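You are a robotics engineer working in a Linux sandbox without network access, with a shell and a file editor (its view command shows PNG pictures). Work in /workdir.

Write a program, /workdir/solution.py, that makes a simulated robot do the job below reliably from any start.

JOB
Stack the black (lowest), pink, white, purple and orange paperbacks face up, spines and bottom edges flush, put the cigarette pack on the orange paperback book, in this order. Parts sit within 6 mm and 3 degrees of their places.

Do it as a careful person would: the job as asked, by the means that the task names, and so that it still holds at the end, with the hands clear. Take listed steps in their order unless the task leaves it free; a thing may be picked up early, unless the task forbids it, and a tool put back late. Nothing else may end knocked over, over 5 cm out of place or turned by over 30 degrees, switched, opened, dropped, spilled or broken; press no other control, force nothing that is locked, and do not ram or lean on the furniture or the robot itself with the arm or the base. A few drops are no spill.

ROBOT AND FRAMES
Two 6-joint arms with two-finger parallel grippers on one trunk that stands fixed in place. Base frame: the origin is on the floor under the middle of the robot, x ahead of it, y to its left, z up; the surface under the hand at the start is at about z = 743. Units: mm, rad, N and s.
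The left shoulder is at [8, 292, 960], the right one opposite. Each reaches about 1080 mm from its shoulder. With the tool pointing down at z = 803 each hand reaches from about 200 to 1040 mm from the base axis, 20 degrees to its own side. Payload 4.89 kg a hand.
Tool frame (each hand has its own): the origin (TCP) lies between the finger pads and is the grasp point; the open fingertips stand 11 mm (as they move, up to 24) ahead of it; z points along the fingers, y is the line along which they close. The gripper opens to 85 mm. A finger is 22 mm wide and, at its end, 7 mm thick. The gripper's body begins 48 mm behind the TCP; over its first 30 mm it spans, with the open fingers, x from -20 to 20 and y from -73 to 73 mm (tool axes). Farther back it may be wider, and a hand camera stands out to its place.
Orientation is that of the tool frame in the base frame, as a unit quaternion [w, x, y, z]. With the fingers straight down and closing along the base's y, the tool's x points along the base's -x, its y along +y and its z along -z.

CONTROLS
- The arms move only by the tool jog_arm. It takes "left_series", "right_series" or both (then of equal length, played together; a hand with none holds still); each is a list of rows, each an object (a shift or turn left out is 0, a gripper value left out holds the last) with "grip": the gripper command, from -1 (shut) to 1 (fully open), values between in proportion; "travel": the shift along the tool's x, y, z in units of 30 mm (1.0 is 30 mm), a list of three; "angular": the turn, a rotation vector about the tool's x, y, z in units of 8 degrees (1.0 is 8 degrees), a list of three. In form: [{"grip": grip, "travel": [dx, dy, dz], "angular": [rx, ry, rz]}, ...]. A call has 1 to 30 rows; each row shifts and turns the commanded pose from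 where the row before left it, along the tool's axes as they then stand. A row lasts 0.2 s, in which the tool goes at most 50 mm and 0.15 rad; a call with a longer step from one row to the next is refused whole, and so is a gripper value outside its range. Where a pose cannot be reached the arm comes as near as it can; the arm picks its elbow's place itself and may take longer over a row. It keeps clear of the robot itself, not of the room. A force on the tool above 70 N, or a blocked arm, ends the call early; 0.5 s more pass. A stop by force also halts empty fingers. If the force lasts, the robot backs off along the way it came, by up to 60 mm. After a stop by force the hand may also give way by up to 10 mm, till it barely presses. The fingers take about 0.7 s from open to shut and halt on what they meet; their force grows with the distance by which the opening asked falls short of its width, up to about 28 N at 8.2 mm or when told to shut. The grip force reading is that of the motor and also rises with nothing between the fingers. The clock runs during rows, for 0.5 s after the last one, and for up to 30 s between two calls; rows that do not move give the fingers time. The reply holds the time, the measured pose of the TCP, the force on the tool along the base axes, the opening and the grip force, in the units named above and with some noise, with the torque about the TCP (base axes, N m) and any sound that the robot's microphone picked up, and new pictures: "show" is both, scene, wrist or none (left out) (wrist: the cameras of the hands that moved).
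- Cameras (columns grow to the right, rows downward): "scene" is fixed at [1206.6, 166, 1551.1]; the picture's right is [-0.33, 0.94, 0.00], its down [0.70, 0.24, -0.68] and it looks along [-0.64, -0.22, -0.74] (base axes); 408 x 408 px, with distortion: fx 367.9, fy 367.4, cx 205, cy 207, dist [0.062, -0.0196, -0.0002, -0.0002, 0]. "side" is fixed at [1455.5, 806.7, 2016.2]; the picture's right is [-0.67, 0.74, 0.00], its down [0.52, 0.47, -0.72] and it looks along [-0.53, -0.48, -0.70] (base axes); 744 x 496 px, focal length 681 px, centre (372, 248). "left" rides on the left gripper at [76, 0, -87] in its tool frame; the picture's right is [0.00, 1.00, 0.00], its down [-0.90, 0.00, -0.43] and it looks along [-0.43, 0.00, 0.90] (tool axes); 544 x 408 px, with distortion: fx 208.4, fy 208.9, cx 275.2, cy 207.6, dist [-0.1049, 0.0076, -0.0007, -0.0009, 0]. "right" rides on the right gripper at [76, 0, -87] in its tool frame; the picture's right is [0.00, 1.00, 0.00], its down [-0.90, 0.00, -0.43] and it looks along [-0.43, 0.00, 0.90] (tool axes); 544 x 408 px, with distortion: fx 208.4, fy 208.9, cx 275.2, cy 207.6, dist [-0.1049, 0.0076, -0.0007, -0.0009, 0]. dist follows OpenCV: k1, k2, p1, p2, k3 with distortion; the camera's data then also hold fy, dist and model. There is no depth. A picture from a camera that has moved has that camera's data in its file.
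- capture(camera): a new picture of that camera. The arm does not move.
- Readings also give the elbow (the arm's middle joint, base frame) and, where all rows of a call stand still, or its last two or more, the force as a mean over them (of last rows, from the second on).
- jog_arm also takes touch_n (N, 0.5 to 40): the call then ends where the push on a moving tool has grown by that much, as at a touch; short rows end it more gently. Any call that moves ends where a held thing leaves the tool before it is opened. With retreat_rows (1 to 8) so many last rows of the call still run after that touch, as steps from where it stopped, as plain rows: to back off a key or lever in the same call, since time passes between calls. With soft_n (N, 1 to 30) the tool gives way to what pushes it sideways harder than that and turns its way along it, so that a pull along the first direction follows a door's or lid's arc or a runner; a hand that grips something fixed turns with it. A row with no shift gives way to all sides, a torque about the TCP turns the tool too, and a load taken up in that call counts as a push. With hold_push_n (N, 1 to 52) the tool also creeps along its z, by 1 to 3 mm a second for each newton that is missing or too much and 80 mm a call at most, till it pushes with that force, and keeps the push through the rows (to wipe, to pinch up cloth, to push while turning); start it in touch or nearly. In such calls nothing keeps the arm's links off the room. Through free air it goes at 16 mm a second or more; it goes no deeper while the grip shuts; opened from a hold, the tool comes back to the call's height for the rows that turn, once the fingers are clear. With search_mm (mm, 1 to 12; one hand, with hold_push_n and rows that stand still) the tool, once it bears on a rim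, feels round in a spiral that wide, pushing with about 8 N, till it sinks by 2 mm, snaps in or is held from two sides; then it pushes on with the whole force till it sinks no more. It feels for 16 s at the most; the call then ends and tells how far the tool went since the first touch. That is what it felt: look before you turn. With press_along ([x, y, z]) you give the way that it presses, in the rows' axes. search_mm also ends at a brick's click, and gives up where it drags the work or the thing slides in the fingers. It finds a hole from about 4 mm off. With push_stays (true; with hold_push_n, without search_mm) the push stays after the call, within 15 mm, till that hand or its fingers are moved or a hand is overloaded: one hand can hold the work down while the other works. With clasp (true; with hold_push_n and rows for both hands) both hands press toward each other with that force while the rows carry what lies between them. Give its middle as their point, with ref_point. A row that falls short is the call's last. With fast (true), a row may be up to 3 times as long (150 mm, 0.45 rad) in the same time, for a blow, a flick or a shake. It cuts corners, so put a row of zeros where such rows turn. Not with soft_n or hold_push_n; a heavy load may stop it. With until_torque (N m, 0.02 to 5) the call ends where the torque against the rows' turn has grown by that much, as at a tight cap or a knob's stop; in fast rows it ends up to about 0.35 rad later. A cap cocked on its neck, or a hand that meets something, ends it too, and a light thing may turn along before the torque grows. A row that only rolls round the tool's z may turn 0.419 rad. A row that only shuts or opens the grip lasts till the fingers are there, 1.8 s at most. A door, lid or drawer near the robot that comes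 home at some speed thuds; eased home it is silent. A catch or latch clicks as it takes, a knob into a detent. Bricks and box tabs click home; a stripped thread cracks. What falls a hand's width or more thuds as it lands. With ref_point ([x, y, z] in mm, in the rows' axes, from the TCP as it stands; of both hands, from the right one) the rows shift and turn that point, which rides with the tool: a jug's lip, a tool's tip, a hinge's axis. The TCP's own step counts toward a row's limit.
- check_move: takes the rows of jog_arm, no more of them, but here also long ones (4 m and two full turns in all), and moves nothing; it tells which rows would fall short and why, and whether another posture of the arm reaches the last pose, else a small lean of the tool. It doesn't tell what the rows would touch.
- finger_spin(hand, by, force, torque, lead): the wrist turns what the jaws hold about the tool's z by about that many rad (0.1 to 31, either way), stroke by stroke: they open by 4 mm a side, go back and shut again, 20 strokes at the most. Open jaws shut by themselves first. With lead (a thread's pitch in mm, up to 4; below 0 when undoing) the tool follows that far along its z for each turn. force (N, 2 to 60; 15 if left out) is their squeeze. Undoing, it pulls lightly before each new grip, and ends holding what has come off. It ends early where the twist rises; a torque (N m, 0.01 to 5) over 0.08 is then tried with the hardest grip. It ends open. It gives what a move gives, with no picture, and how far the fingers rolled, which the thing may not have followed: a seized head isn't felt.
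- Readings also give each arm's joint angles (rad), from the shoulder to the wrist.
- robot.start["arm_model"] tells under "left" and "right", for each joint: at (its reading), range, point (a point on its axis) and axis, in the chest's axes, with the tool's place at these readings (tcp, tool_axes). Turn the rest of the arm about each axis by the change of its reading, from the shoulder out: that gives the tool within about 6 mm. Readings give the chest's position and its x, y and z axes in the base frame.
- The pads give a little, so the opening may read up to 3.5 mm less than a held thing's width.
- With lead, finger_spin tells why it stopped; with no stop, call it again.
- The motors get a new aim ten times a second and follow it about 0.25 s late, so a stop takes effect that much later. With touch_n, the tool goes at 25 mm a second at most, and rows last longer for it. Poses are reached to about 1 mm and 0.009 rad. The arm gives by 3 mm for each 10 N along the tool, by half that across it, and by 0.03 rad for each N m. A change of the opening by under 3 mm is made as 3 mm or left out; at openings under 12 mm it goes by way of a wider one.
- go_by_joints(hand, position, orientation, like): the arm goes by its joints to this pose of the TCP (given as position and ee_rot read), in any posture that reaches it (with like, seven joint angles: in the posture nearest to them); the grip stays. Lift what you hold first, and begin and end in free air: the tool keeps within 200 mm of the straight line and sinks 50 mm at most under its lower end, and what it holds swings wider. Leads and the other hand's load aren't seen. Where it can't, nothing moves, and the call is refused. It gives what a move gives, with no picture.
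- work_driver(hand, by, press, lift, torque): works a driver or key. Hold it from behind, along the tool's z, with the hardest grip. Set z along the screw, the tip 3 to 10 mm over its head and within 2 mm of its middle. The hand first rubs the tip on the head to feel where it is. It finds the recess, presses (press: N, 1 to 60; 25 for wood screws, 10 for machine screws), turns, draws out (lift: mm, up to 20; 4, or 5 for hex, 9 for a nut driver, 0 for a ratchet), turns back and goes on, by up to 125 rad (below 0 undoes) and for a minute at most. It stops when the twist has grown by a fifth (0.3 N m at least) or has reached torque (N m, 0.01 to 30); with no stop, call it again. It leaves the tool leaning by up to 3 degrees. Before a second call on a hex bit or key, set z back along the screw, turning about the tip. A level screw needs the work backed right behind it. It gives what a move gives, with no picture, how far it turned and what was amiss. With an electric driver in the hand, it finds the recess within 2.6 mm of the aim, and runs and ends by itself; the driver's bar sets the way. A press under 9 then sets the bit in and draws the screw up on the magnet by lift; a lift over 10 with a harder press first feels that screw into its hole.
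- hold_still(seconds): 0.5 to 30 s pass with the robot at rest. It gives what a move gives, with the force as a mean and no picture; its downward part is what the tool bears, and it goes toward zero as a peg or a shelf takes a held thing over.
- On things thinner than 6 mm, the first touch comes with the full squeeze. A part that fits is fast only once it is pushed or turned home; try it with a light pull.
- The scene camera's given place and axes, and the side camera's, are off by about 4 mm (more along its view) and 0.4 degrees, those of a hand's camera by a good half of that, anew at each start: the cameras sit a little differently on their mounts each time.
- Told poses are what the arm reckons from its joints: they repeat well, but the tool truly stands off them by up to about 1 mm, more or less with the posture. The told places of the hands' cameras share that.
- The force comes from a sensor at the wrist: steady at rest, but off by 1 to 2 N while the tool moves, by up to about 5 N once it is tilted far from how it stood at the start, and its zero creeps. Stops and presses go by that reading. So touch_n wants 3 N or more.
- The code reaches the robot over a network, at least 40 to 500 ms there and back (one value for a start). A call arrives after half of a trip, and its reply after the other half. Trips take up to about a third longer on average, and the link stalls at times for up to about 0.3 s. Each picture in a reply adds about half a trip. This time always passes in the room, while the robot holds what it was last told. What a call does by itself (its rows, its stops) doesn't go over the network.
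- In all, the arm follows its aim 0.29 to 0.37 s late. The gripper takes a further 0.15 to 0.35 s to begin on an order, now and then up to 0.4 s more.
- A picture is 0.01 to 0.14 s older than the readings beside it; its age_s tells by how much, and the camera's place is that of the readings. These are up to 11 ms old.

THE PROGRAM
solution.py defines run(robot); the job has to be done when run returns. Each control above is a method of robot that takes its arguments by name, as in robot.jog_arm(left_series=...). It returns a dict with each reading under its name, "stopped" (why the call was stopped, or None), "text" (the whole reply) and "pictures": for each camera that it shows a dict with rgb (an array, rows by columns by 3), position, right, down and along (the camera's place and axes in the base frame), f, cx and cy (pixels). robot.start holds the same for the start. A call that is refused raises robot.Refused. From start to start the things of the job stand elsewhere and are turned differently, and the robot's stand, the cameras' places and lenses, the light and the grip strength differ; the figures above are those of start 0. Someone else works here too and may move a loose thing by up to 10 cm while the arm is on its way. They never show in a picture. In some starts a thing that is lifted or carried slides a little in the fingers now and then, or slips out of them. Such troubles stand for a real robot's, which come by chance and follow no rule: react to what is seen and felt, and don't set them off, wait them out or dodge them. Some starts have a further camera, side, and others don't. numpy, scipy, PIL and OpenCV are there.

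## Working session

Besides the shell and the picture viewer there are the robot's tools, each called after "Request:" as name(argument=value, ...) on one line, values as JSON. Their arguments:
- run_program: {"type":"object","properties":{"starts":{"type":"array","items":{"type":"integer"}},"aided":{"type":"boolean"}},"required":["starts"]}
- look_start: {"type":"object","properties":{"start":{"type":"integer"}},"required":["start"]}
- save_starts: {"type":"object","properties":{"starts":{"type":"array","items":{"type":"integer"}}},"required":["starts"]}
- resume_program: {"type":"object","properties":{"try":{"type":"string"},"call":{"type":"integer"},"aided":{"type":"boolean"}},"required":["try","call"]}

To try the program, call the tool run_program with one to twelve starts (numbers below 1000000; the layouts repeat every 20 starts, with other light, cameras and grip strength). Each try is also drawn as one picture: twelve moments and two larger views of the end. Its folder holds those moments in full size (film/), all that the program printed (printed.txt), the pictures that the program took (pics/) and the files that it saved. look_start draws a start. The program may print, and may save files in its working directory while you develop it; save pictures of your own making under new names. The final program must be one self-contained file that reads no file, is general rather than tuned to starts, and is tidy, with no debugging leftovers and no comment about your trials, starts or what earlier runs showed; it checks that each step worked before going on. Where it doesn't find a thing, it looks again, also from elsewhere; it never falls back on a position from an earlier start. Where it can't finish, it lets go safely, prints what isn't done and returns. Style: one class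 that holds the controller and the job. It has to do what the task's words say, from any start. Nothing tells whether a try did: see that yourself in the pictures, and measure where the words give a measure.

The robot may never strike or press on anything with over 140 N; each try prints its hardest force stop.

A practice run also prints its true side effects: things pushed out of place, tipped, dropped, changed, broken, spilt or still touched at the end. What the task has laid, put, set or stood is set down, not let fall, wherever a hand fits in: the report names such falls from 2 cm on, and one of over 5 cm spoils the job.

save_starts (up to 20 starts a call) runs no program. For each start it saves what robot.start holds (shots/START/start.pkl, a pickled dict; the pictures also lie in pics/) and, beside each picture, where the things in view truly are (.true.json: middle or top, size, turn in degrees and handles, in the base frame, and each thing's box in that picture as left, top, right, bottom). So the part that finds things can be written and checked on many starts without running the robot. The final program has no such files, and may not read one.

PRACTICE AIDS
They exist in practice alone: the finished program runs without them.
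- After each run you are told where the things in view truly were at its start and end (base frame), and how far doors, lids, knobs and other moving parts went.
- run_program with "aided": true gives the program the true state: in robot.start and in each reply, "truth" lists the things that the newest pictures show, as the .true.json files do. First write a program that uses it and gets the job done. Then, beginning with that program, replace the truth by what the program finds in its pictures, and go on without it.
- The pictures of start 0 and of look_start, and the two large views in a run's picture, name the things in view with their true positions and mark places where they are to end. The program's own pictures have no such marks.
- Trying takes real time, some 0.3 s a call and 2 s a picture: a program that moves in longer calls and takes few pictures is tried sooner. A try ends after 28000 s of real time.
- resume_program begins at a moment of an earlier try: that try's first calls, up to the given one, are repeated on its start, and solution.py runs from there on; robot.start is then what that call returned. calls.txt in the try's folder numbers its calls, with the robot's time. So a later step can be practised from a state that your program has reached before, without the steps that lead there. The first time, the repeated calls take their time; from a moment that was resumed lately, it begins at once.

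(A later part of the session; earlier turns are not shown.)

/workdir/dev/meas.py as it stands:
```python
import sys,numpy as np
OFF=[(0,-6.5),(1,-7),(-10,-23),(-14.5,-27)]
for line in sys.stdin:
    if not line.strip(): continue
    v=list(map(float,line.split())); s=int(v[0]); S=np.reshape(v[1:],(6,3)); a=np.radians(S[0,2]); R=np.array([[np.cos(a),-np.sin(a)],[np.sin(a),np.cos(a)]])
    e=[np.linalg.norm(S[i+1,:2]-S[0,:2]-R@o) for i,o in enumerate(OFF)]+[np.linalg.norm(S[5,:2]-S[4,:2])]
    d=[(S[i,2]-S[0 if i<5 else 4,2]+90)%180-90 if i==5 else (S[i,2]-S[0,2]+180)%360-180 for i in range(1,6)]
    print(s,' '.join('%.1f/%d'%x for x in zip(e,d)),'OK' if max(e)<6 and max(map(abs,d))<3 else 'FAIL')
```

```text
truly, at the end (base frame, mm): black paperback book middle [579.0, 60.0, 748.0], turned -135.0 degrees; pale pink paperback book middle [575.0, 66.0, 766.0], turned -136.0 degrees; white paperback book middle [574.0, 66.0, 776.0], turned -136.0 degrees; purple paperback book middle [571.0, 82.0, 790.0], turned -136.0 degrees; orange paperback book middle [571.0, 89.0, 809.0], turned -136.0 degrees; cigarette pack middle [570.0, 91.0, 831.0], turned -136.0 degrees; cover of the orange paperback book middle [571.0, 89.0, 820.0], turned to -0.0 degrees (shut 0.0, open 180.0); front half of the orange paperback book middle [571.0, 89.0, 816.0], turned to -0.0 degrees (shut 0.0, open 180.0); cover of the purple paperback book middle [571.0, 82.0, 804.0], turned to -0.0 degrees (shut 0.0, open 180.0); front half of the purple paperback book middle [571.0, 82.0, 799.0], turned to -0.0 degrees (shut 0.0, open 180.0); cigarette pack lid middle [599.0, 61.0, 834.0], turned to -0.0 degrees (shut 0.0, open 150.0); cover of the white paperback book middle [574.0, 66.0, 784.0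], turned to -0.0 degrees (shut 0.0, open 180.0); front half of the white paperback book middle [574.0, 66.0, 781.0], turned to -0.0 degrees (shut 0.0, open 180.0); wooden book rack middle [505.0, 660.0, 808.0], turned -180.0 degrees; cover of the pale pink paperback book middle [575.0, 66.0, 772.0], turned to -0.0 degrees (shut 0.0, open 180.0); front half of the pale pink paperback book middle [575.0, 66.0, 770.0], turned to -0.0 degrees (shut 0.0, open 180.0)
truly, parts that move: cover of the black paperback book turns from 0 (shut) to 180 (open) degrees: -0 at the start, -0 to -0 on the way, -0 at the end; front half of the black paperback book turns from 0 (shut) to 180 (open) degrees: -0 at the start, -0 to -0 on the way, -0 at the end; cover of the pale pink paperback book turns from 0 (shut) to 180 (open) degrees: -0 at the start, -0 to -0 on the way, -0 at the end; front half of the pale pink paperback book turns from 0 (shut) to 180 (open) degrees: -0 at the start, -0 to -0 on the way, -0 at the end; cover of the purple paperback book turns from 0 (shut) to 180 (open) degrees: -0 at the start, -0 to -0 on the way, -0 at the end; front half of the purple paperback book turns from 0 (shut) to 180 (open) degrees: -0 at the start, -0 to -0 on the way, -0 at the end; cover of the white paperback book turns from 0 (shut) to 180 (open) degrees: -0 at the start, -0 to -0 on the way, -0 at the end; front half of the white paperback book turns from 0 (shut) to 180 (open) degrees: -0 at the start, -0 to -0 on the way, -0 at the end

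start 512: the program ran to its end; ended at 475 s after 232 calls; force stops 0; side effects: none; picture: runs/030_start512/film.png
truly, at the start (base frame, mm): black paperback book middle [657.0, -356.0, 755.0], turned 114.0 degrees; pale pink paperback book middle [572.0, -286.0, 745.0], turned 164.0 degrees; white paperback book middle [412.0, -158.0, 746.0], turned 165.0 degrees; purple paperback book middle [580.0, 75.0, 748.0], turned 78.0 degrees; orange paperback book middle [529.0, 315.0, 747.0], turned -17.0 degrees; cigarette pack middle [842.0, -80.0, 753.0], turned 50.0 degrees; cover of the pale pink paperback book middle [572.0, -286.0, 751.0], turned to -0.0 degrees (shut 0.0, open 180.0); front half of the pale pink paperback book middle [572.0, -286.0, 749.0], turned to -0.0 degrees (shut 0.0, open 180.0); cover of the black paperback book middle [658.0, -357.0, 771.0], turned to -0.0 degrees (shut 0.0, open 180.0); front half of the black paperback book middle [658.0, -357.0, 765.0], turned to -0.0 degrees (shut 0.0, open 180.0); cover of the purple paperback book middle [580.0, 75.0, 762.0], turned to -0.0 degrees (shut 0.0, open 180.0); cover of the white paperback book middle [412.0, -158.0, 754.0], turned to -0.0 degrees (shut 0.0, open 180.0); front half of the purple paperback book middle [580.0, 75.0, 757.0], turned to -0.0 degrees (shut 0.0, open 180.0); front half of the white paperback book middle [412.0, -158.0, 751.0], turned to -0.0 degrees (shut 0.0, open 180.0); cover of the orange paperback book middle [529.0, 315.0, 758.0], turned to -0.0 degrees (shut 0.0, open 180.0); front half of the orange paperback book middle [529.0, 315.0, 754.0], turned to -0.0 degrees (shut 0.0, open 180.0)
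truly, at the end (base frame, mm): black paperback book middle [758.0, -59.0, 748.0], turned 144.0 degrees; pale pink paperback book middle [762.0, -54.0, 766.0], turned 144.0 degrees; white paperback book middle [762.0, -53.0, 776.0], turned 144.0 degrees; purple paperback book middle [780.0, -45.0, 790.0], turned 145.0 degrees; orange paperback book middle [786.0, -46.0, 809.0], turned 145.0 degrees; cigarette pack middle [787.0, -45.0, 831.0], turned 145.0 degrees; wooden book rack middle [505.0, 610.0, 808.0], turned -180.0 degrees; book middle [515.0, 685.0, 857.0], turned 90.0 degrees; cover of the yellow paperback book middle [752.0, 462.0, 775.0], turned to -0.0 degrees (shut 0.0, open 180.0); front half of the yellow paperback book middle [752.0, 462.0, 772.0], turned to -0.0 degrees (shut 0.0, open 180.0); yellow paperback book middle [752.0, 462.0, 765.0], turned 86.0 degrees; cover of the blue paperback book middle [750.0, 465.0, 760.0], turned to -0.0 degrees (shut 0.0, open 180.0); front half of the blue paperback book middle [750.0, 465.0, 756.0], turned to -0.0 degrees (shut 0.0, open 180.0); blue paperback book middle [750.0, 465.0, 747.0], turned 94.0 degrees; cigarette pack lid middle [763.0, -79.0, 834.0], turned to -0.0 degrees (shut 0.0, open 150.0)
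truly, parts that move: cover of the pale pink paperback book turns from 0 (shut) to 180 (open) degrees: -0 at the start, -0 to -0 on the way, -0 at the end; front half of the pale pink paperback book turns from 0 (shut) to 180 (open) degrees: -0 at the start, -0 to -0 on the way, -0 at the end; cover of the black paperback book turns from 0 (shut) to 180 (open) degrees: -0 at the start, -0 to -0 on the way, -0 at the end; front half of the black paperback book turns from 0 (shut) to 180 (open) degrees: -0 at the start, -0 to -0 on the way, -0 at the end; cover of the purple paperback book turns from 0 (shut) to 180 (open) degrees: -0 at the start, -0 to -0 on the way, -0 at the end; cover of the white paperback book turns from 0 (shut) to 180 (open) degrees: -0 at the start, -0 to -0 on the way, -0 at the end; front half of the purple paperback book turns from 0 (shut) to 180 (open) degrees: -0 at the start, -0 to -0 on the way, -0 at the end; front half of the white paperback book turns from 0 (shut) to 180 (open) degrees: -0 at the start, -0 to -0 on the way, -0 at the end

start 516: the program ran to its end; ended at 573 s after 274 calls; force stops 0; side effects: none; picture: runs/030_start516/film.png
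truly, at the start (base frame, mm): black paperback book middle [590.0, -367.0, 755.0], turned 90.0 degrees; pale pink paperback book middle [540.0, -268.0, 745.0], turned 140.0 degrees; white paperback book middle [388.0, -136.0, 746.0], turned 139.0 degrees; purple paperback book middle [491.0, 113.0, 748.0], turned 73.0 degrees; orange paperback book middle [491.0, 308.0, 747.0], turned -85.0 degrees; cigarette pack middle [795.0, -115.0, 753.0], turned 66.0 degrees; cover of the black paperback book middle [590.0, -368.0, 771.0], turned to -0.0 degrees (shut 0.0, open 180.0); front half of the black paperback book middle [590.0, -368.0, 765.0], turned to -0.0 degrees (shut 0.0, open 180.0); cover of the pale pink paperback book middle [540.0, -268.0, 751.0], turned to -0.0 degrees (shut 0.0, open 180.0); front half of the pale pink paperback book middle [540.0, -268.0, 749.0], turned to -0.0 degrees (shut 0.0, open 180.0); cover of the purple paperback book middle [491.0, 113.0, 762.0], turned to -0.0 degrees (shut 0.0, open 180.0); front half of the purple paperback book middle [491.0, 113.0, 757.0], turned to -0.0 degrees (shut 0.0, open 180.0); cover of the orange paperback book middle [491.0, 308.0, 758.0], turned to -0.0 degrees (shut 0.0, open 180.0); front half of the orange paperback book middle [491.0, 308.0, 754.0], turned to -0.0 degrees (shut 0.0, open 180.0); cover of the white paperback book middle [388.0, -136.0, 754.0], turned to -0.0 degrees (shut 0.0, open 180.0); cigarette pack lid middle [756.0, -99.0, 756.0], turned to -0.0 degrees (shut 0.0, open 150.0)
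truly, at the end (base frame, mm): black paperback book middle [696.0, -96.0, 748.0], turned 48.0 degrees; pale pink paperback book middle [700.0, -103.0, 766.0], turned 48.0 degrees; white paperback book middle [701.0, -101.0, 776.0], turned 47.0 degrees; purple paperback book middle [705.0, -119.0, 790.0], turned 47.0 degrees; orange paperback book middle [704.0, -125.0, 809.0], turned 47.0 degrees; cigarette pack middle [705.0, -124.0, 831.0], turned 47.0 degrees; wooden book rack middle [455.0, 610.0, 808.0], turned -180.0 degrees; cover of the yellow paperback book middle [702.0, 462.0, 775.0], turned to -0.0 degrees (shut 0.0, open 180.0); front half of the yellow paperback book middle [702.0, 462.0, 772.0], turned to -0.0 degrees (shut 0.0, open 180.0); yellow paperback book middle [702.0, 462.0, 765.0], turned 86.0 degrees; cover of the blue paperback book middle [700.0, 465.0, 760.0], turned to -0.0 degrees (shut 0.0, open 180.0); front half of the blue paperback book middle [700.0, 465.0, 756.0], turned to -0.0 degrees (shut 0.0, open 180.0); blue paperback book middle [700.0, 465.0, 747.0], turned 94.0 degrees; cigarette pack lid middle [674.0, -95.0, 834.0], turned to -0.0 degrees (shut 0.0, open 150.0); book middle [465.0, 685.0, 857.0], turned 90.0 degrees; cover of the orange paperback book middle [704.0, -125.0, 820.0], turned to -0.0 degrees (shut 0.0, open 180.0)
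truly, parts that move: cover of the black paperback book turns from 0 (shut) to 180 (open) degrees: -0 at the start, -0 to -0 on the way, -0 at the end; front half of the black paperback book turns from 0 (shut) to 180 (open) degrees: -0 at the start, -0 to -0 on the way, -0 at the end; cover of the pale pink paperback book turns from 0 (shut) to 180 (open) degrees: -0 at the start, -0 to -0 on the way, -0 at the end; front half of the pale pink paperback book turns from 0 (shut) to 180 (open) degrees: -0 at the start, -0 to -0 on the way, -0 at the end; cover of the purple paperback book turns from 0 (shut) to 180 (open) degrees: -0 at the start, -0 to -0 on the way, -0 at the end; front half of the purple paperback book turns from 0 (shut) to 180 (open) degrees: -0 at the start, -0 to -0 on the way, -0 at the end; cover of the orange paperback book turns from 0 (shut) to 180 (open) degrees: -0 at the start, -0 to -0 on the way, -0 at the end; front half of the orange paperback book turns from 0 (shut) to 180 (open) degrees: -0 at the start, -0 to -0 on the way, -0 at the end

start 517: the program ran to its end; ended at 483 s after 262 calls; force stops 0; side effects: none; picture: runs/030_start517/film.png
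truly, at the start (base frame, mm): black paperback book middle [593.0, -314.0, 755.0], turned 96.0 degrees; pale pink paperback book middle [534.0, -221.0, 745.0], turned 146.0 degrees; white paperback book middle [414.0, -98.0, 746.0], turned 159.0 degrees; purple paperback book middle [562.0, 129.0, 748.0], turned 95.0 degrees; orange paperback book middle [634.0, 311.0, 747.0], turned -92.0 degrees; cigarette pack middle [786.0, 81.0, 753.0], turned 36.0 degrees; cover of the black paperback book middle [594.0, -315.0, 771.0], turned to -0.0 degrees (shut 0.0, open 180.0); front half of the black paperback book middle [594.0, -315.0, 765.0], turned to -0.0 degrees (shut 0.0, open 180.0); cover of the purple paperback book middle [562.0, 129.0, 762.0], turned to -0.0 degrees (shut 0.0, open 180.0); front half of the purple paperback book middle [562.0, 129.0, 757.0], turned to -0.0 degrees (shut 0.0, open 180.0); cover of the orange paperback book middle [634.0, 311.0, 758.0], turned to -0.0 degrees (shut 0.0, open 180.0); front half of the orange paperback book middle [634.0, 311.0, 754.0], turned to -0.0 degrees (shut 0.0, open 180.0); cover of the pale pink paperback book middle [534.0, -221.0, 751.0], turned to -0.0 degrees (shut 0.0, open 180.0); front half of the pale pink paperback book middle [534.0, -221.0, 749.0], turned to -0.0 degrees (shut 0.0, open 180.0); cigarette pack lid middle [761.0, 114.0, 756.0], turned to -0.0 degrees (shut 0.0, open 150.0); cover of the white paperback book middle [414.0, -98.0, 754.0], turned to -0.0 degrees (shut 0.0, open 180.0)
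truly, at the end (base frame, mm): black paperback book middle [753.0, -166.0, 748.0], turned 171.0 degrees; pale pink paperback book middle [754.0, -160.0, 766.0], turned 171.0 degrees; white paperback book middle [754.0, -159.0, 776.0], turned 171.0 degrees; purple paperback book middle [768.0, -145.0, 790.0], turned 171.0 degrees; orange paperback book middle [774.0, -142.0, 809.0], turned 172.0 degrees; cigarette pack middle [774.0, -142.0, 831.0], turned 171.0 degrees; wooden book rack middle [505.0, 660.0, 808.0], turned -180.0 degrees; cigarette pack lid middle [767.0, -183.0, 834.0], turned to -0.0 degrees (shut 0.0, open 150.0); cover of the yellow paperback book middle [752.0, 512.0, 775.0], turned to -0.0 degrees (shut 0.0, open 180.0); front half of the yellow paperback book middle [752.0, 512.0, 772.0], turned to -0.0 degrees (shut 0.0, open 180.0); yellow paperback book middle [752.0, 512.0, 765.0], turned 86.0 degrees; cover of the blue paperback book middle [750.0, 515.0, 760.0], turned to -0.0 degrees (shut 0.0, open 180.0); cover of the white paperback book middle [754.0, -159.0, 784.0], turned to -0.0 degrees (shut 0.0, open 180.0); front half of the blue paperback book middle [750.0, 515.0, 756.0], turned to -0.0 degrees (shut 0.0, open 180.0); front half of the white paperback book middle [754.0, -159.0, 781.0], turned to -0.0 degrees (shut 0.0, open 180.0); cover of the pale pink paperback book middle [754.0, -160.0, 772.0], turned to -0.0 degrees (shut 0.0, open 180.0)
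truly, parts that move: cover of the black paperback book turns from 0 (shut) to 180 (open) degrees: -0 at the start, -0 to -0 on the way, -0 at the end; front half of the black paperback book turns from 0 (shut) to 180 (open) degrees: -0 at the start, -0 to -0 on the way, -0 at the end; cover of the purple paperback book turns from 0 (shut) to 180 (open) degrees: -0 at the start, -0 to -0 on the way, -0 at the end; front half of the purple paperback book turns from 0 (shut) to 180 (open) degrees: -0 at the start, -0 to -0 on the way, -0 at the end; cover of the orange paperback book turns from 0 (shut) to 180 (open) degrees: -0 at the start, -0 to -0 on the way, -0 at the end; front half of the orange paperback book turns from 0 (shut) to 180 (open) degrees: -0 at the start, -0 to -0 on the way, -0 at the end; cover of the pale pink paperback book turns from 0 (shut) to 180 (open) degrees: -0 at the start, -0 to -0 on the way, -0 at the end; front half of the pale pink paperback book turns from 0 (shut) to 180 (open) degrees: -0 at the start, -0 to -0 on the way, -0 at the end

start 519: the program ran to its end; ended at 410 s after 239 calls; force stops 0; side effects: none; picture: runs/030_start519/film.png
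truly, at the start (base frame, mm): black paperback book middle [583.0, -240.0, 755.0], turned 97.0 degrees; pale pink paperback book middle [523.0, -147.0, 745.0], turned 147.0 degrees; white paperback book middle [391.0, 2.0, 746.0], turned 163.0 degrees; purple paperback book middle [520.0, 234.0, 748.0], turned 102.0 degrees; orange paperback book middle [594.0, 443.0, 747.0], turned 71.0 degrees; cigarette pack middle [733.0, 100.0, 753.0], turned -39.0 degrees; cigarette pack lid middle [760.0, 132.0, 756.0], turned to -0.0 degrees (shut 0.0, open 150.0); cover of the purple paperback book middle [520.0, 234.0, 762.0], turned to -0.0 degrees (shut 0.0, open 180.0); front half of the purple paperback book middle [520.0, 234.0, 757.0], turned to -0.0 degrees (shut 0.0, open 180.0); cover of the orange paperback book middle [594.0, 443.0, 758.0], turned to -0.0 degrees (shut 0.0, open 180.0); front half of the orange paperback book middle [594.0, 443.0, 754.0], turned to -0.0 degrees (shut 0.0, open 180.0); cover of the black paperback book middle [584.0, -241.0, 771.0], turned to -0.0 degrees (shut 0.0, open 180.0); front half of the black paperback book middle [583.0, -241.0, 765.0], turned to -0.0 degrees (shut 0.0, open 180.0); cover of the pale pink paperback book middle [523.0, -147.0, 751.0], turned to -0.0 degrees (shut 0.0, open 180.0); front half of the pale pink paperback book middle [523.0, -147.0, 749.0], turned to -0.0 degrees (shut 0.0, open 180.0); cover of the yellow paperback book middle [702.0, 612.0, 775.0], turned to -0.0 degrees (shut 0.0, open 180.0)
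truly, at the end (base frame, mm): black paperback book middle [750.0, -129.0, 748.0], turned 144.0 degrees; pale pink paperback book middle [753.0, -124.0, 766.0], turned 144.0 degrees; white paperback book middle [752.0, -122.0, 776.0], turned 144.0 degrees; purple paperback book middle [772.0, -115.0, 790.0], turned 144.0 degrees; orange paperback book middle [777.0, -115.0, 809.0], turned 144.0 degrees; cigarette pack middle [780.0, -115.0, 831.0], turned 143.0 degrees; cigarette pack lid middle [754.0, -149.0, 834.0], turned to -0.0 degrees (shut 0.0, open 150.0); cover of the yellow paperback book middle [702.0, 612.0, 775.0], turned to -0.0 degrees (shut 0.0, open 180.0); front half of the yellow paperback book middle [702.0, 612.0, 772.0], turned to -0.0 degrees (shut 0.0, open 180.0); yellow paperback book middle [702.0, 612.0, 765.0], turned 86.0 degrees; cover of the white paperback book middle [752.0, -122.0, 784.0], turned to -0.0 degrees (shut 0.0, open 180.0); cover of the blue paperback book middle [700.0, 615.0, 760.0], turned to -0.0 degrees (shut 0.0, open 180.0); front half of the white paperback book middle [752.0, -122.0, 781.0], turned to -0.0 degrees (shut 0.0, open 180.0); front half of the blue paperback book middle [700.0, 615.0, 756.0], turned to -0.0 degrees (shut 0.0, open 180.0); cover of the black paperback book middle [750.0, -129.0, 763.0], turned to -0.0 degrees (shut 0.0, open 180.0); cover of the pale pink paperback book middle [753.0, -124.0, 772.0], turned to -0.0 degrees (shut 0.0, open 180.0)
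truly, parts that move: cigarette pack lid turns from 0 (shut) to 150 (open) degrees: -0 at the start, -0 to -0 on the way, -0 at the end; cover of the purple paperback book turns from 0 (shut) to 180 (open) degrees: -0 at the start, -0 to -0 on the way, -0 at the end; front half of the purple paperback book turns from 0 (shut) to 180 (open) degrees: -0 at the start, -0 to -0 on the way, -0 at the end; cover of the orange paperback book turns from 0 (shut) to 180 (open) degrees: -0 at the start, -0 to -0 on the way, -0 at the end; front half of the orange paperback book turns from 0 (shut) to 180 (open) degrees: -0 at the start, -0 to -0 on the way, -0 at the end; cover of the black paperback book turns from 0 (shut) to 180 (open) degrees: -0 at the start, -0 to -0 on the way, -0 at the end; front half of the black paperback book turns from 0 (shut) to 180 (open) degrees: -0 at the start, -0 to -0 on the way, -0 at the end; cover of the pale pink paperback book turns from 0 (shut) to 180 (open) degrees: -0 at the start, -0 to -0 on the way, -0 at the end
```

```bash
cd /workdir && python3 dev/meas.py <<E
500 734 -130 143 737 -126 143 737 -124 142 757 -116 143 761 -117 143 762 -118 143
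501 760 -39 -135 755 -34 -135 755 -35 -135 750 -18 -135 752 -12 -135 750 -10 -135
503 785 -120 163 786 -115 164 786 -114 164 802 -101 164 807 -99 164 809 -98 164
505 765 -41 54 770 -46 53 770 -45 54 776 -61 54 776 -68 54 779 -69 54
508 759 -157 169 760 -151 169 759 -150 169 774 -136 169 779 -133 169 779 -134 169
510 579 60 -135 575 66 -136 574 66 -136 571 82 -136 571 89 -136 570 91 -136
512 758 -59 144 762 -54 144 762 -53 144 780 -45 145 786 -46 145 787 -45 145
516 696 -96 48 700 -103 48 701 -101 47 705 -119 47 704 -125 47 705 -124 47
517 753 -166 171 754 -160 171 754 -159 171 768 -145 171 774 -142 172 774 -142 171
519 750 -129 144 753 -124 144 752 -122 144 772 -115 144 777 -115 144 780 -115 143
E
for d in runs/030_*; do echo $d $(wc -c < $d/printed.txt); done
```

```text
500 1.5/0 0.5/-1 2.0/0 0.8/0 1.4/0 OK
501 0.6/0 0.7/0 2.5/0 2.5/0 2.8/0 OK
503 1.5/1 1.0/1 0.7/1 0.6/1 2.2/0 OK
505 1.2/-1 1.4/0 2.4/0 2.4/0 3.2/0 OK
508 0.5/0 0.4/0 0.9/0 0.7/0 1.0/0 OK
510 1.5/-1 1.9/-1 1.8/-1 0.9/-1 2.2/0 OK
512 0.3/0 0.7/0 1.3/1 0.5/1 1.4/0 OK
516 2.8/0 1.4/-1 1.4/-1 2.4/-1 1.4/0 OK
517 0.4/0 0.9/0 1.5/0 2.5/1 0.0/-1 OK
519 0.9/0 1.5/0 1.3/0 0.9/0 3.0/-1 OK
runs/030_start500 0
runs/030_start501 0
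runs/030_start503 0
runs/030_start505 0
runs/030_start508 0
runs/030_start510 0
runs/030_start512 0
runs/030_start516 0
runs/030_start517 0
runs/030_start519 0
```

View /workdir/runs/030_start510/film.png

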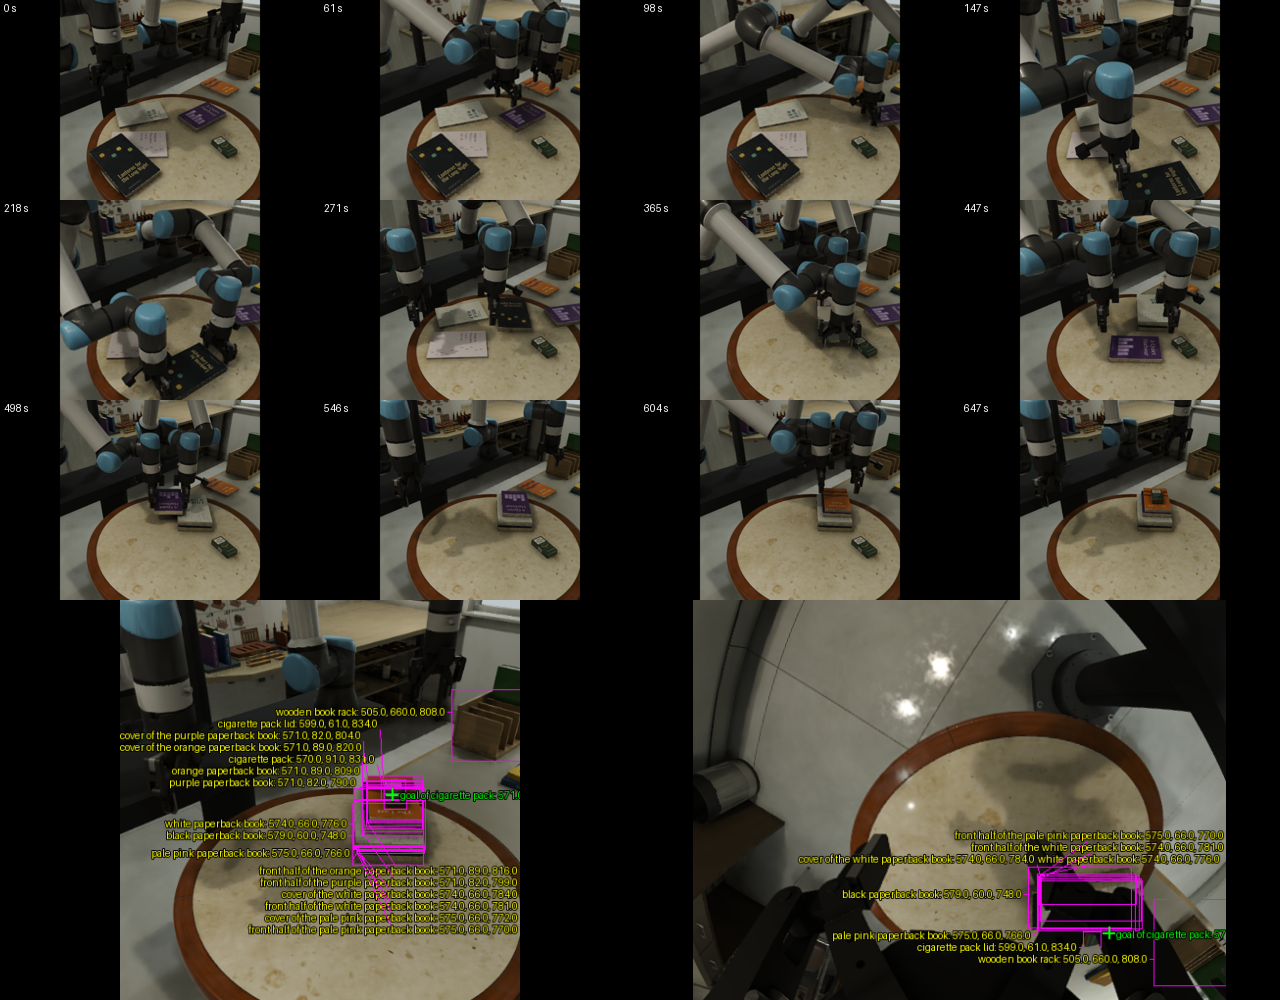

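Request:
run_program(starts=[502,504,506,507,509,511,513,514,515,518])

```text
start 502: the program ran to its end; ended at 466 s after 248 calls; force stops 0; side effects: none; picture: runs/031_start502/film.png
truly, at the start (base frame, mm): black paperback book middle [729.0, -242.0, 755.0], turned 108.0 degrees; pale pink paperback book middle [652.0, -163.0, 745.0], turned 158.0 degrees; white paperback book middle [463.0, -63.0, 746.0], turned 165.0 degrees; purple paperback book middle [651.0, 176.0, 748.0], turned 78.0 degrees; orange paperback book middle [580.0, 413.0, 747.0], turned -144.0 degrees; cigarette pack middle [870.0, 63.0, 753.0], turned 149.0 degrees; cover of the purple paperback book middle [651.0, 176.0, 762.0], turned to -0.0 degrees (shut 0.0, open 180.0); front half of the purple paperback book middle [651.0, 176.0, 757.0], turned to -0.0 degrees (shut 0.0, open 180.0); cover of the black paperback book middle [730.0, -242.0, 771.0], turned to -0.0 degrees (shut 0.0, open 180.0); front half of the black paperback book middle [730.0, -242.0, 765.0], turned to -0.0 degrees (shut 0.0, open 180.0); cover of the pale pink paperback book middle [652.0, -163.0, 751.0], turned to -0.0 degrees (shut 0.0, open 180.0); front half of the pale pink paperback book middle [652.0, -163.0, 749.0], turned to -0.0 degrees (shut 0.0, open 180.0); cover of the orange paperback book middle [580.0, 413.0, 758.0], turned to -0.0 degrees (shut 0.0, open 180.0); front half of the orange paperback book middle [580.0, 413.0, 754.0], turned to -0.0 degrees (shut 0.0, open 180.0); cover of the white paperback book middle [463.0, -63.0, 754.0], turned to -0.0 degrees (shut 0.0, open 180.0); front half of the white paperback book middle [463.0, -63.0, 751.0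], turned to -0.0 degrees (shut 0.0, open 180.0)
truly, at the end (base frame, mm): black paperback book middle [722.0, -71.0, 748.0], turned 139.0 degrees; pale pink paperback book middle [727.0, -68.0, 766.0], turned 138.0 degrees; white paperback book middle [726.0, -66.0, 776.0], turned 139.0 degrees; purple paperback book middle [745.0, -59.0, 790.0], turned 139.0 degrees; orange paperback book middle [751.0, -62.0, 809.0], turned 139.0 degrees; cigarette pack middle [753.0, -60.0, 831.0], turned 139.0 degrees; cigarette pack lid middle [726.0, -91.0, 834.0], turned to -0.0 degrees (shut 0.0, open 150.0); wooden book rack middle [555.0, 710.0, 808.0], turned 180.0 degrees; cover of the white paperback book middle [726.0, -66.0, 784.0], turned to -0.0 degrees (shut 0.0, open 180.0); front half of the white paperback book middle [726.0, -66.0, 781.0], turned to -0.0 degrees (shut 0.0, open 180.0); cover of the black paperback book middle [722.0, -71.0, 763.0], turned to -0.0 degrees (shut 0.0, open 180.0); cover of the orange paperback book middle [751.0, -62.0, 820.0], turned to -0.0 degrees (shut 0.0, open 180.0); cover of the pale pink paperback book middle [727.0, -68.0, 772.0], turned to -0.0 degrees (shut 0.0, open 180.0); front half of the pale pink paperback book middle [727.0, -68.0, 770.0], turned to -0.0 degrees (shut 0.0, open 180.0); front half of the orange paperback book middle [751.0, -62.0, 816.0], turned to -0.0 degrees (shut 0.0, open 180.0); front half of the black paperback book middle [722.0, -71.0, 758.0], turned to -0.0 degrees (shut 0.0, open 180.0)
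truly, parts that move: cover of the purple paperback book turns from 0 (shut) to 180 (open) degrees: -0 at the start, -0 to -0 on the way, -0 at the end; front half of the purple paperback book turns from 0 (shut) to 180 (open) degrees: -0 at the start, -0 to -0 on the way, -0 at the end; cover of the black paperback book turns from 0 (shut) to 180 (open) degrees: -0 at the start, -0 to -0 on the way, -0 at the end; front half of the black paperback book turns from 0 (shut) to 180 (open) degrees: -0 at the start, -0 to -0 on the way, -0 at the end; cover of the pale pink paperback book turns from 0 (shut) to 180 (open) degrees: -0 at the start, -0 to -0 on the way, -0 at the end; front half of the pale pink paperback book turns from 0 (shut) to 180 (open) degrees: -0 at the start, -0 to -0 on the way, -0 at the end; cover of the orange paperback book turns from 0 (shut) to 180 (open) degrees: -0 at the start, -0 to -0 on the way, -0 at the end; front half of the orange paperback book turns from 0 (shut) to 180 (open) degrees: -0 at the start, -0 to -0 on the way, -0 at the end

start 504: the program ran to its end; ended at 666 s after 348 calls; force stops 0; side effects: none; picture: runs/031_start504/film.png
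truly, at the start (base frame, mm): black paperback book middle [595.0, -384.0, 755.0], turned 88.0 degrees; pale pink paperback book middle [550.0, -283.0, 745.0], turned 138.0 degrees; white paperback book middle [410.0, -158.0, 746.0], turned 157.0 degrees; purple paperback book middle [618.0, 16.0, 748.0], turned -5.0 degrees; orange paperback book middle [602.0, 296.0, 747.0], turned 72.0 degrees; cigarette pack middle [851.0, 3.0, 753.0], turned -158.0 degrees; cover of the black paperback book middle [596.0, -385.0, 771.0], turned to -0.0 degrees (shut 0.0, open 180.0); front half of the black paperback book middle [595.0, -384.0, 765.0], turned to -0.0 degrees (shut 0.0, open 180.0); cover of the purple paperback book middle [618.0, 16.0, 762.0], turned to -0.0 degrees (shut 0.0, open 180.0); front half of the purple paperback book middle [618.0, 16.0, 757.0], turned to -0.0 degrees (shut 0.0, open 180.0); cover of the pale pink paperback book middle [550.0, -283.0, 751.0], turned to -0.0 degrees (shut 0.0, open 180.0); front half of the pale pink paperback book middle [550.0, -283.0, 749.0], turned to -0.0 degrees (shut 0.0, open 180.0); cover of the orange paperback book middle [602.0, 296.0, 758.0], turned to -0.0 degrees (shut 0.0, open 180.0); front half of the orange paperback book middle [602.0, 296.0, 754.0], turned to -0.0 degrees (shut 0.0, open 180.0); cover of the white paperback book middle [410.0, -158.0, 754.0], turned to -0.0 degrees (shut 0.0, open 180.0); front half of the white paperback book middle [410.0, -158.0, 751.0], turned to -0.0 degrees (shut 0.0, open 180.0)
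truly, at the end (base frame, mm): black paperback book middle [776.0, -209.0, 748.0], turned -173.0 degrees; pale pink paperback book middle [774.0, -203.0, 766.0], turned -173.0 degrees; white paperback book middle [775.0, -203.0, 776.0], turned -173.0 degrees; purple paperback book middle [784.0, -185.0, 790.0], turned -173.0 degrees; orange paperback book middle [787.0, -181.0, 809.0], turned -173.0 degrees; cigarette pack middle [788.0, -181.0, 831.0], turned -173.0 degrees; wooden book rack middle [505.0, 610.0, 808.0], turned -180.0 degrees; book middle [515.0, 685.0, 857.0], turned 90.0 degrees; cover of the yellow paperback book middle [752.0, 462.0, 775.0], turned to -0.0 degrees (shut 0.0, open 180.0); front half of the yellow paperback book middle [752.0, 462.0, 772.0], turned to -0.0 degrees (shut 0.0, open 180.0); yellow paperback book middle [752.0, 462.0, 765.0], turned 86.0 degrees; cover of the blue paperback book middle [750.0, 465.0, 760.0], turned to -0.0 degrees (shut 0.0, open 180.0); front half of the blue paperback book middle [750.0, 465.0, 756.0], turned to -0.0 degrees (shut 0.0, open 180.0); cigarette pack lid middle [793.0, -222.0, 834.0], turned to -0.0 degrees (shut 0.0, open 150.0); blue paperback book middle [750.0, 465.0, 747.0], turned 94.0 degrees; cover of the white paperback book middle [775.0, -203.0, 784.0], turned to -0.0 degrees (shut 0.0, open 180.0)
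truly, parts that move: cover of the black paperback book turns from 0 (shut) to 180 (open) degrees: -0 at the start, -0 to -0 on the way, -0 at the end; front half of the black paperback book turns from 0 (shut) to 180 (open) degrees: -0 at the start, -0 to -0 on the way, -0 at the end; cover of the purple paperback book turns from 0 (shut) to 180 (open) degrees: -0 at the start, -0 to -0 on the way, -0 at the end; front half of the purple paperback book turns from 0 (shut) to 180 (open) degrees: -0 at the start, -0 to -0 on the way, -0 at the end; cover of the pale pink paperback book turns from 0 (shut) to 180 (open) degrees: -0 at the start, -0 to -0 on the way, -0 at the end; front half of the pale pink paperback book turns from 0 (shut) to 180 (open) degrees: -0 at the start, -0 to -0 on the way, -0 at the end; cover of the orange paperback book turns from 0 (shut) to 180 (open) degrees: -0 at the start, -0 to -0 on the way, -0 at the end; front half of the orange paperback book turns from 0 (shut) to 180 (open) degrees: -0 at the start, -0 to -0 on the way, -0 at the end

start 506: the program ran to its end; ended at 528 s after 293 calls; force stops 0; side effects: none; picture: runs/031_start506/film.png
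truly, at the start (base frame, mm): black paperback book middle [753.0, -227.0, 755.0], turned 92.0 degrees; pale pink paperback book middle [701.0, -129.0, 745.0], turned 142.0 degrees; white paperback book middle [604.0, 11.0, 746.0], turned 153.0 degrees; purple paperback book middle [702.0, 221.0, 748.0], turned 91.0 degrees; orange paperback book middle [810.0, 433.0, 747.0], turned -6.0 degrees; cigarette pack middle [971.0, 129.0, 753.0], turned 32.0 degrees; cover of the black paperback book middle [754.0, -227.0, 771.0], turned to -0.0 degrees (shut 0.0, open 180.0); front half of the black paperback book middle [754.0, -227.0, 765.0], turned to -0.0 degrees (shut 0.0, open 180.0); cover of the orange paperback book middle [810.0, 433.0, 758.0], turned to -0.0 degrees (shut 0.0, open 180.0); front half of the orange paperback book middle [810.0, 433.0, 754.0], turned to -0.0 degrees (shut 0.0, open 180.0); cover of the purple paperback book middle [702.0, 221.0, 762.0], turned to -0.0 degrees (shut 0.0, open 180.0); cover of the pale pink paperback book middle [701.0, -129.0, 751.0], turned to -0.0 degrees (shut 0.0, open 180.0); front half of the pale pink paperback book middle [701.0, -129.0, 749.0], turned to -0.0 degrees (shut 0.0, open 180.0); front half of the purple paperback book middle [702.0, 221.0, 757.0], turned to -0.0 degrees (shut 0.0, open 180.0); cover of the white paperback book middle [604.0, 11.0, 754.0], turned to -0.0 degrees (shut 0.0, open 180.0); front half of the white paperback book middle [604.0, 11.0, 751.0], turned to -0.0 degrees (shut 0.0, open 180.0)
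truly, at the end (base frame, mm): black paperback book middle [775.0, -88.0, 748.0], turned 150.0 degrees; pale pink paperback book middle [778.0, -83.0, 766.0], turned 150.0 degrees; white paperback book middle [778.0, -80.0, 776.0], turned 150.0 degrees; purple paperback book middle [795.0, -73.0, 790.0], turned 150.0 degrees; orange paperback book middle [800.0, -73.0, 809.0], turned 149.0 degrees; cigarette pack middle [801.0, -74.0, 831.0], turned 150.0 degrees; cigarette pack lid middle [780.0, -110.0, 834.0], turned to -0.0 degrees (shut 0.0, open 150.0)
truly, parts that move: cover of the black paperback book turns from 0 (shut) to 180 (open) degrees: -0 at the start, -0 to -0 on the way, -0 at the end; front half of the black paperback book turns from 0 (shut) to 180 (open) degrees: -0 at the start, -0 to -0 on the way, -0 at the end; cover of the orange paperback book turns from 0 (shut) to 180 (open) degrees: -0 at the start, -0 to -0 on the way, -0 at the end; front half of the orange paperback book turns from 0 (shut) to 180 (open) degrees: -0 at the start, -0 to -0 on the way, -0 at the end; cover of the purple paperback book turns from 0 (shut) to 180 (open) degrees: -0 at the start, -0 to -0 on the way, -0 at the end; cover of the pale pink paperback book turns from 0 (shut) to 180 (open) degrees: -0 at the start, -0 to -0 on the way, -0 at the end; front half of the pale pink paperback book turns from 0 (shut) to 180 (open) degrees: -0 at the start, -0 to -0 on the way, -0 at the end; front half of the purple paperback book turns from 0 (shut) to 180 (open) degrees: -0 at the start, -0 to -0 on the way, -0 at the end

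start 507: the program ran to its end; ended at 468 s after 240 calls; force stops 0; side effects: none; picture: runs/031_start507/film.png
truly, at the start (base frame, mm): black paperback book middle [657.0, -237.0, 755.0], turned 82.0 degrees; pale pink paperback book middle [621.0, -132.0, 745.0], turned 132.0 degrees; white paperback book middle [460.0, -9.0, 746.0], turned 157.0 degrees; purple paperback book middle [622.0, 204.0, 748.0], turned 95.0 degrees; orange paperback book middle [673.0, 416.0, 747.0], turned -145.0 degrees; cigarette pack middle [837.0, 38.0, 753.0], turned -36.0 degrees; cover of the purple paperback book middle [622.0, 204.0, 762.0], turned to -0.0 degrees (shut 0.0, open 180.0); front half of the purple paperback book middle [622.0, 204.0, 757.0], turned to -0.0 degrees (shut 0.0, open 180.0); cover of the orange paperback book middle [673.0, 416.0, 758.0], turned to -0.0 degrees (shut 0.0, open 180.0); front half of the orange paperback book middle [673.0, 416.0, 754.0], turned to -0.0 degrees (shut 0.0, open 180.0); cover of the black paperback book middle [657.0, -238.0, 771.0], turned to -0.0 degrees (shut 0.0, open 180.0); front half of the black paperback book middle [657.0, -237.0, 765.0], turned to -0.0 degrees (shut 0.0, open 180.0); cover of the pale pink paperback book middle [621.0, -132.0, 751.0], turned to -0.0 degrees (shut 0.0, open 180.0); front half of the pale pink paperback book middle [621.0, -132.0, 749.0], turned to -0.0 degrees (shut 0.0, open 180.0); cigarette pack lid middle [861.0, 72.0, 756.0], turned to -0.0 degrees (shut 0.0, open 150.0); cover of the yellow paperback book middle [802.0, 612.0, 775.0], turned to -0.0 degrees (shut 0.0, open 180.0)
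truly, at the end (base frame, mm): black paperback book middle [776.0, -4.0, 748.0], turned 44.0 degrees; pale pink paperback book middle [779.0, -12.0, 766.0], turned 44.0 degrees; white paperback book middle [780.0, -10.0, 776.0], turned 44.0 degrees; purple paperback book middle [783.0, -27.0, 790.0], turned 44.0 degrees; orange paperback book middle [782.0, -33.0, 809.0], turned 45.0 degrees; cigarette pack middle [784.0, -33.0, 831.0], turned 45.0 degrees
truly, parts that move: cover of the purple paperback book turns from 0 (shut) to 180 (open) degrees: -0 at the start, -0 to -0 on the way, -0 at the end; front half of the purple paperback book turns from 0 (shut) to 180 (open) degrees: -0 at the start, -0 to -0 on the way, -0 at the end; cover of the orange paperback book turns from 0 (shut) to 180 (open) degrees: -0 at the start, -0 to -0 on the way, -0 at the end; front half of the orange paperback book turns from 0 (shut) to 180 (open) degrees: -0 at the start, -0 to -0 on the way, -0 at the end; cover of the black paperback book turns from 0 (shut) to 180 (open) degrees: -0 at the start, -0 to -0 on the way, -0 at the end; front half of the black paperback book turns from 0 (shut) to 180 (open) degrees: -0 at the start, -0 to -0 on the way, -0 at the end; cover of the pale pink paperback book turns from 0 (shut) to 180 (open) degrees: -0 at the start, -0 to -0 on the way, -0 at the end; front half of the pale pink paperback book turns from 0 (shut) to 180 (open) degrees: -0 at the start, -0 to -0 on the way, -0 at the end

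start 509: the program ran to its end; ended at 555 s after 267 calls; force stops 0; side effects: none; picture: runs/031_start509/film.png
truly, at the start (base frame, mm): black paperback book middle [783.0, -365.0, 755.0], turned 105.0 degrees; pale pink paperback book middle [709.0, -282.0, 745.0], turned 155.0 degrees; white paperback book middle [512.0, -150.0, 746.0], turned 149.0 degrees; purple paperback book middle [643.0, 76.0, 748.0], turned 102.0 degrees; orange paperback book middle [655.0, 319.0, 747.0], turned 168.0 degrees; cigarette pack middle [873.0, 54.0, 753.0], turned 169.0 degrees; cover of the purple paperback book middle [643.0, 76.0, 762.0], turned to -0.0 degrees (shut 0.0, open 180.0); front half of the purple paperback book middle [643.0, 76.0, 757.0], turned to -0.0 degrees (shut 0.0, open 180.0); cover of the pale pink paperback book middle [709.0, -282.0, 751.0], turned to -0.0 degrees (shut 0.0, open 180.0); front half of the pale pink paperback book middle [709.0, -282.0, 749.0], turned to -0.0 degrees (shut 0.0, open 180.0); cover of the orange paperback book middle [655.0, 319.0, 758.0], turned to -0.0 degrees (shut 0.0, open 180.0); front half of the orange paperback book middle [655.0, 319.0, 754.0], turned to -0.0 degrees (shut 0.0, open 180.0); cover of the black paperback book middle [783.0, -365.0, 771.0], turned to -0.0 degrees (shut 0.0, open 180.0); front half of the black paperback book middle [783.0, -365.0, 765.0], turned to -0.0 degrees (shut 0.0, open 180.0); cover of the white paperback book middle [512.0, -150.0, 754.0], turned to -0.0 degrees (shut 0.0, open 180.0); front half of the white paperback book middle [512.0, -150.0, 751.0], turned to -0.0 degrees (shut 0.0, open 180.0)
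truly, at the end (base frame, mm): black paperback book middle [874.0, -139.0, 748.0], turned -161.0 degrees; pale pink paperback book middle [871.0, -131.0, 766.0], turned -161.0 degrees; white paperback book middle [870.0, -132.0, 776.0], turned -161.0 degrees; purple paperback book middle [876.0, -113.0, 790.0], turned -162.0 degrees; orange paperback book middle [879.0, -108.0, 809.0], turned -161.0 degrees; cigarette pack middle [878.0, -107.0, 831.0], turned -161.0 degrees; wooden book rack middle [605.0, 610.0, 808.0], turned 180.0 degrees; book middle [615.0, 685.0, 857.0], turned 90.0 degrees; cover of the yellow paperback book middle [852.0, 462.0, 775.0], turned to -0.0 degrees (shut 0.0, open 180.0); front half of the yellow paperback book middle [852.0, 462.0, 772.0], turned to -0.0 degrees (shut 0.0, open 180.0); yellow paperback book middle [852.0, 462.0, 765.0], turned 86.0 degrees
truly, parts that move: cover of the purple paperback book turns from 0 (shut) to 180 (open) degrees: -0 at the start, -0 to -0 on the way, -0 at the end; front half of the purple paperback book turns from 0 (shut) to 180 (open) degrees: -0 at the start, -0 to -0 on the way, -0 at the end; cover of the pale pink paperback book turns from 0 (shut) to 180 (open) degrees: -0 at the start, -0 to -0 on the way, -0 at the end; front half of the pale pink paperback book turns from 0 (shut) to 180 (open) degrees: -0 at the start, -0 to -0 on the way, -0 at the end; cover of the orange paperback book turns from 0 (shut) to 180 (open) degrees: -0 at the start, -0 to -0 on the way, -0 at the end; front half of the orange paperback book turns from 0 (shut) to 180 (open) degrees: -0 at the start, -0 to -0 on the way, -0 at the end; cover of the black paperback book turns from 0 (shut) to 180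 (open) degrees: -0 at the start, -0 to -0 on the way, -0 at the end; front half of the black paperback book turns from 0 (shut) to 180 (open) degrees: -0 at the start, -0 to -0 on the way, -0 at the end

start 511: the program ran to its end; ended at 463 s after 214 calls; force stops 0; side effects: none; picture: runs/031_start511/film.png
truly, at the start (base frame, mm): black paperback book middle [664.0, -367.0, 755.0], turned 100.0 degrees; pale pink paperback book middle [598.0, -278.0, 745.0], turned 150.0 degrees; white paperback book middle [410.0, -158.0, 746.0], turned 157.0 degrees; purple paperback book middle [637.0, 31.0, 748.0], turned -143.0 degrees; orange paperback book middle [521.0, 313.0, 747.0], turned 29.0 degrees; cigarette pack middle [871.0, -84.0, 753.0], turned -38.0 degrees; cover of the black paperback book middle [664.0, -367.0, 771.0], turned to -0.0 degrees (shut 0.0, open 180.0); front half of the black paperback book middle [664.0, -367.0, 765.0], turned to -0.0 degrees (shut 0.0, open 180.0); cover of the purple paperback book middle [637.0, 31.0, 762.0], turned to -0.0 degrees (shut 0.0, open 180.0); front half of the purple paperback book middle [637.0, 31.0, 757.0], turned to -0.0 degrees (shut 0.0, open 180.0); cover of the pale pink paperback book middle [598.0, -278.0, 751.0], turned to -0.0 degrees (shut 0.0, open 180.0); front half of the pale pink paperback book middle [598.0, -278.0, 749.0], turned to -0.0 degrees (shut 0.0, open 180.0); cover of the orange paperback book middle [521.0, 313.0, 758.0], turned to -0.0 degrees (shut 0.0, open 180.0); front half of the orange paperback book middle [521.0, 313.0, 754.0], turned to -0.0 degrees (shut 0.0, open 180.0); cover of the white paperback book middle [410.0, -158.0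, 754.0], turned to -0.0 degrees (shut 0.0, open 180.0); front half of the white paperback book middle [410.0, -158.0, 751.0], turned to -0.0 degrees (shut 0.0, open 180.0)
truly, at the end (base frame, mm): black paperback book middle [807.0, -186.0, 748.0], turned -174.0 degrees; pale pink paperback book middle [806.0, -180.0, 766.0], turned -174.0 degrees; white paperback book middle [805.0, -179.0, 776.0], turned -174.0 degrees; purple paperback book middle [814.0, -162.0, 790.0], turned -174.0 degrees; orange paperback book middle [545.0, 376.0, 747.0], turned 29.0 degrees; cigarette pack middle [618.0, -13.0, 753.0], turned -42.0 degrees; cover of the orange paperback book middle [545.0, 376.0, 758.0], turned to -0.0 degrees (shut 0.0, open 180.0); front half of the orange paperback book middle [545.0, 376.0, 754.0], turned to -0.0 degrees (shut 0.0, open 180.0); wooden book rack middle [505.0, 610.0, 808.0], turned -180.0 degrees; book middle [515.0, 685.0, 857.0], turned 90.0 degrees; cover of the yellow paperback book middle [752.0, 462.0, 775.0], turned to -0.0 degrees (shut 0.0, open 180.0); front half of the yellow paperback book middle [752.0, 462.0, 772.0], turned to -0.0 degrees (shut 0.0, open 180.0); yellow paperback book middle [752.0, 462.0, 765.0], turned 86.0 degrees; cover of the blue paperback book middle [750.0, 465.0, 760.0], turned to -0.0 degrees (shut 0.0, open 180.0); front half of the blue paperback book middle [750.0, 465.0, 756.0], turned to -0.0 degrees (shut 0.0, open 180.0); blue paperback book middle [750.0, 465.0, 747.0], turned 94.0 degrees
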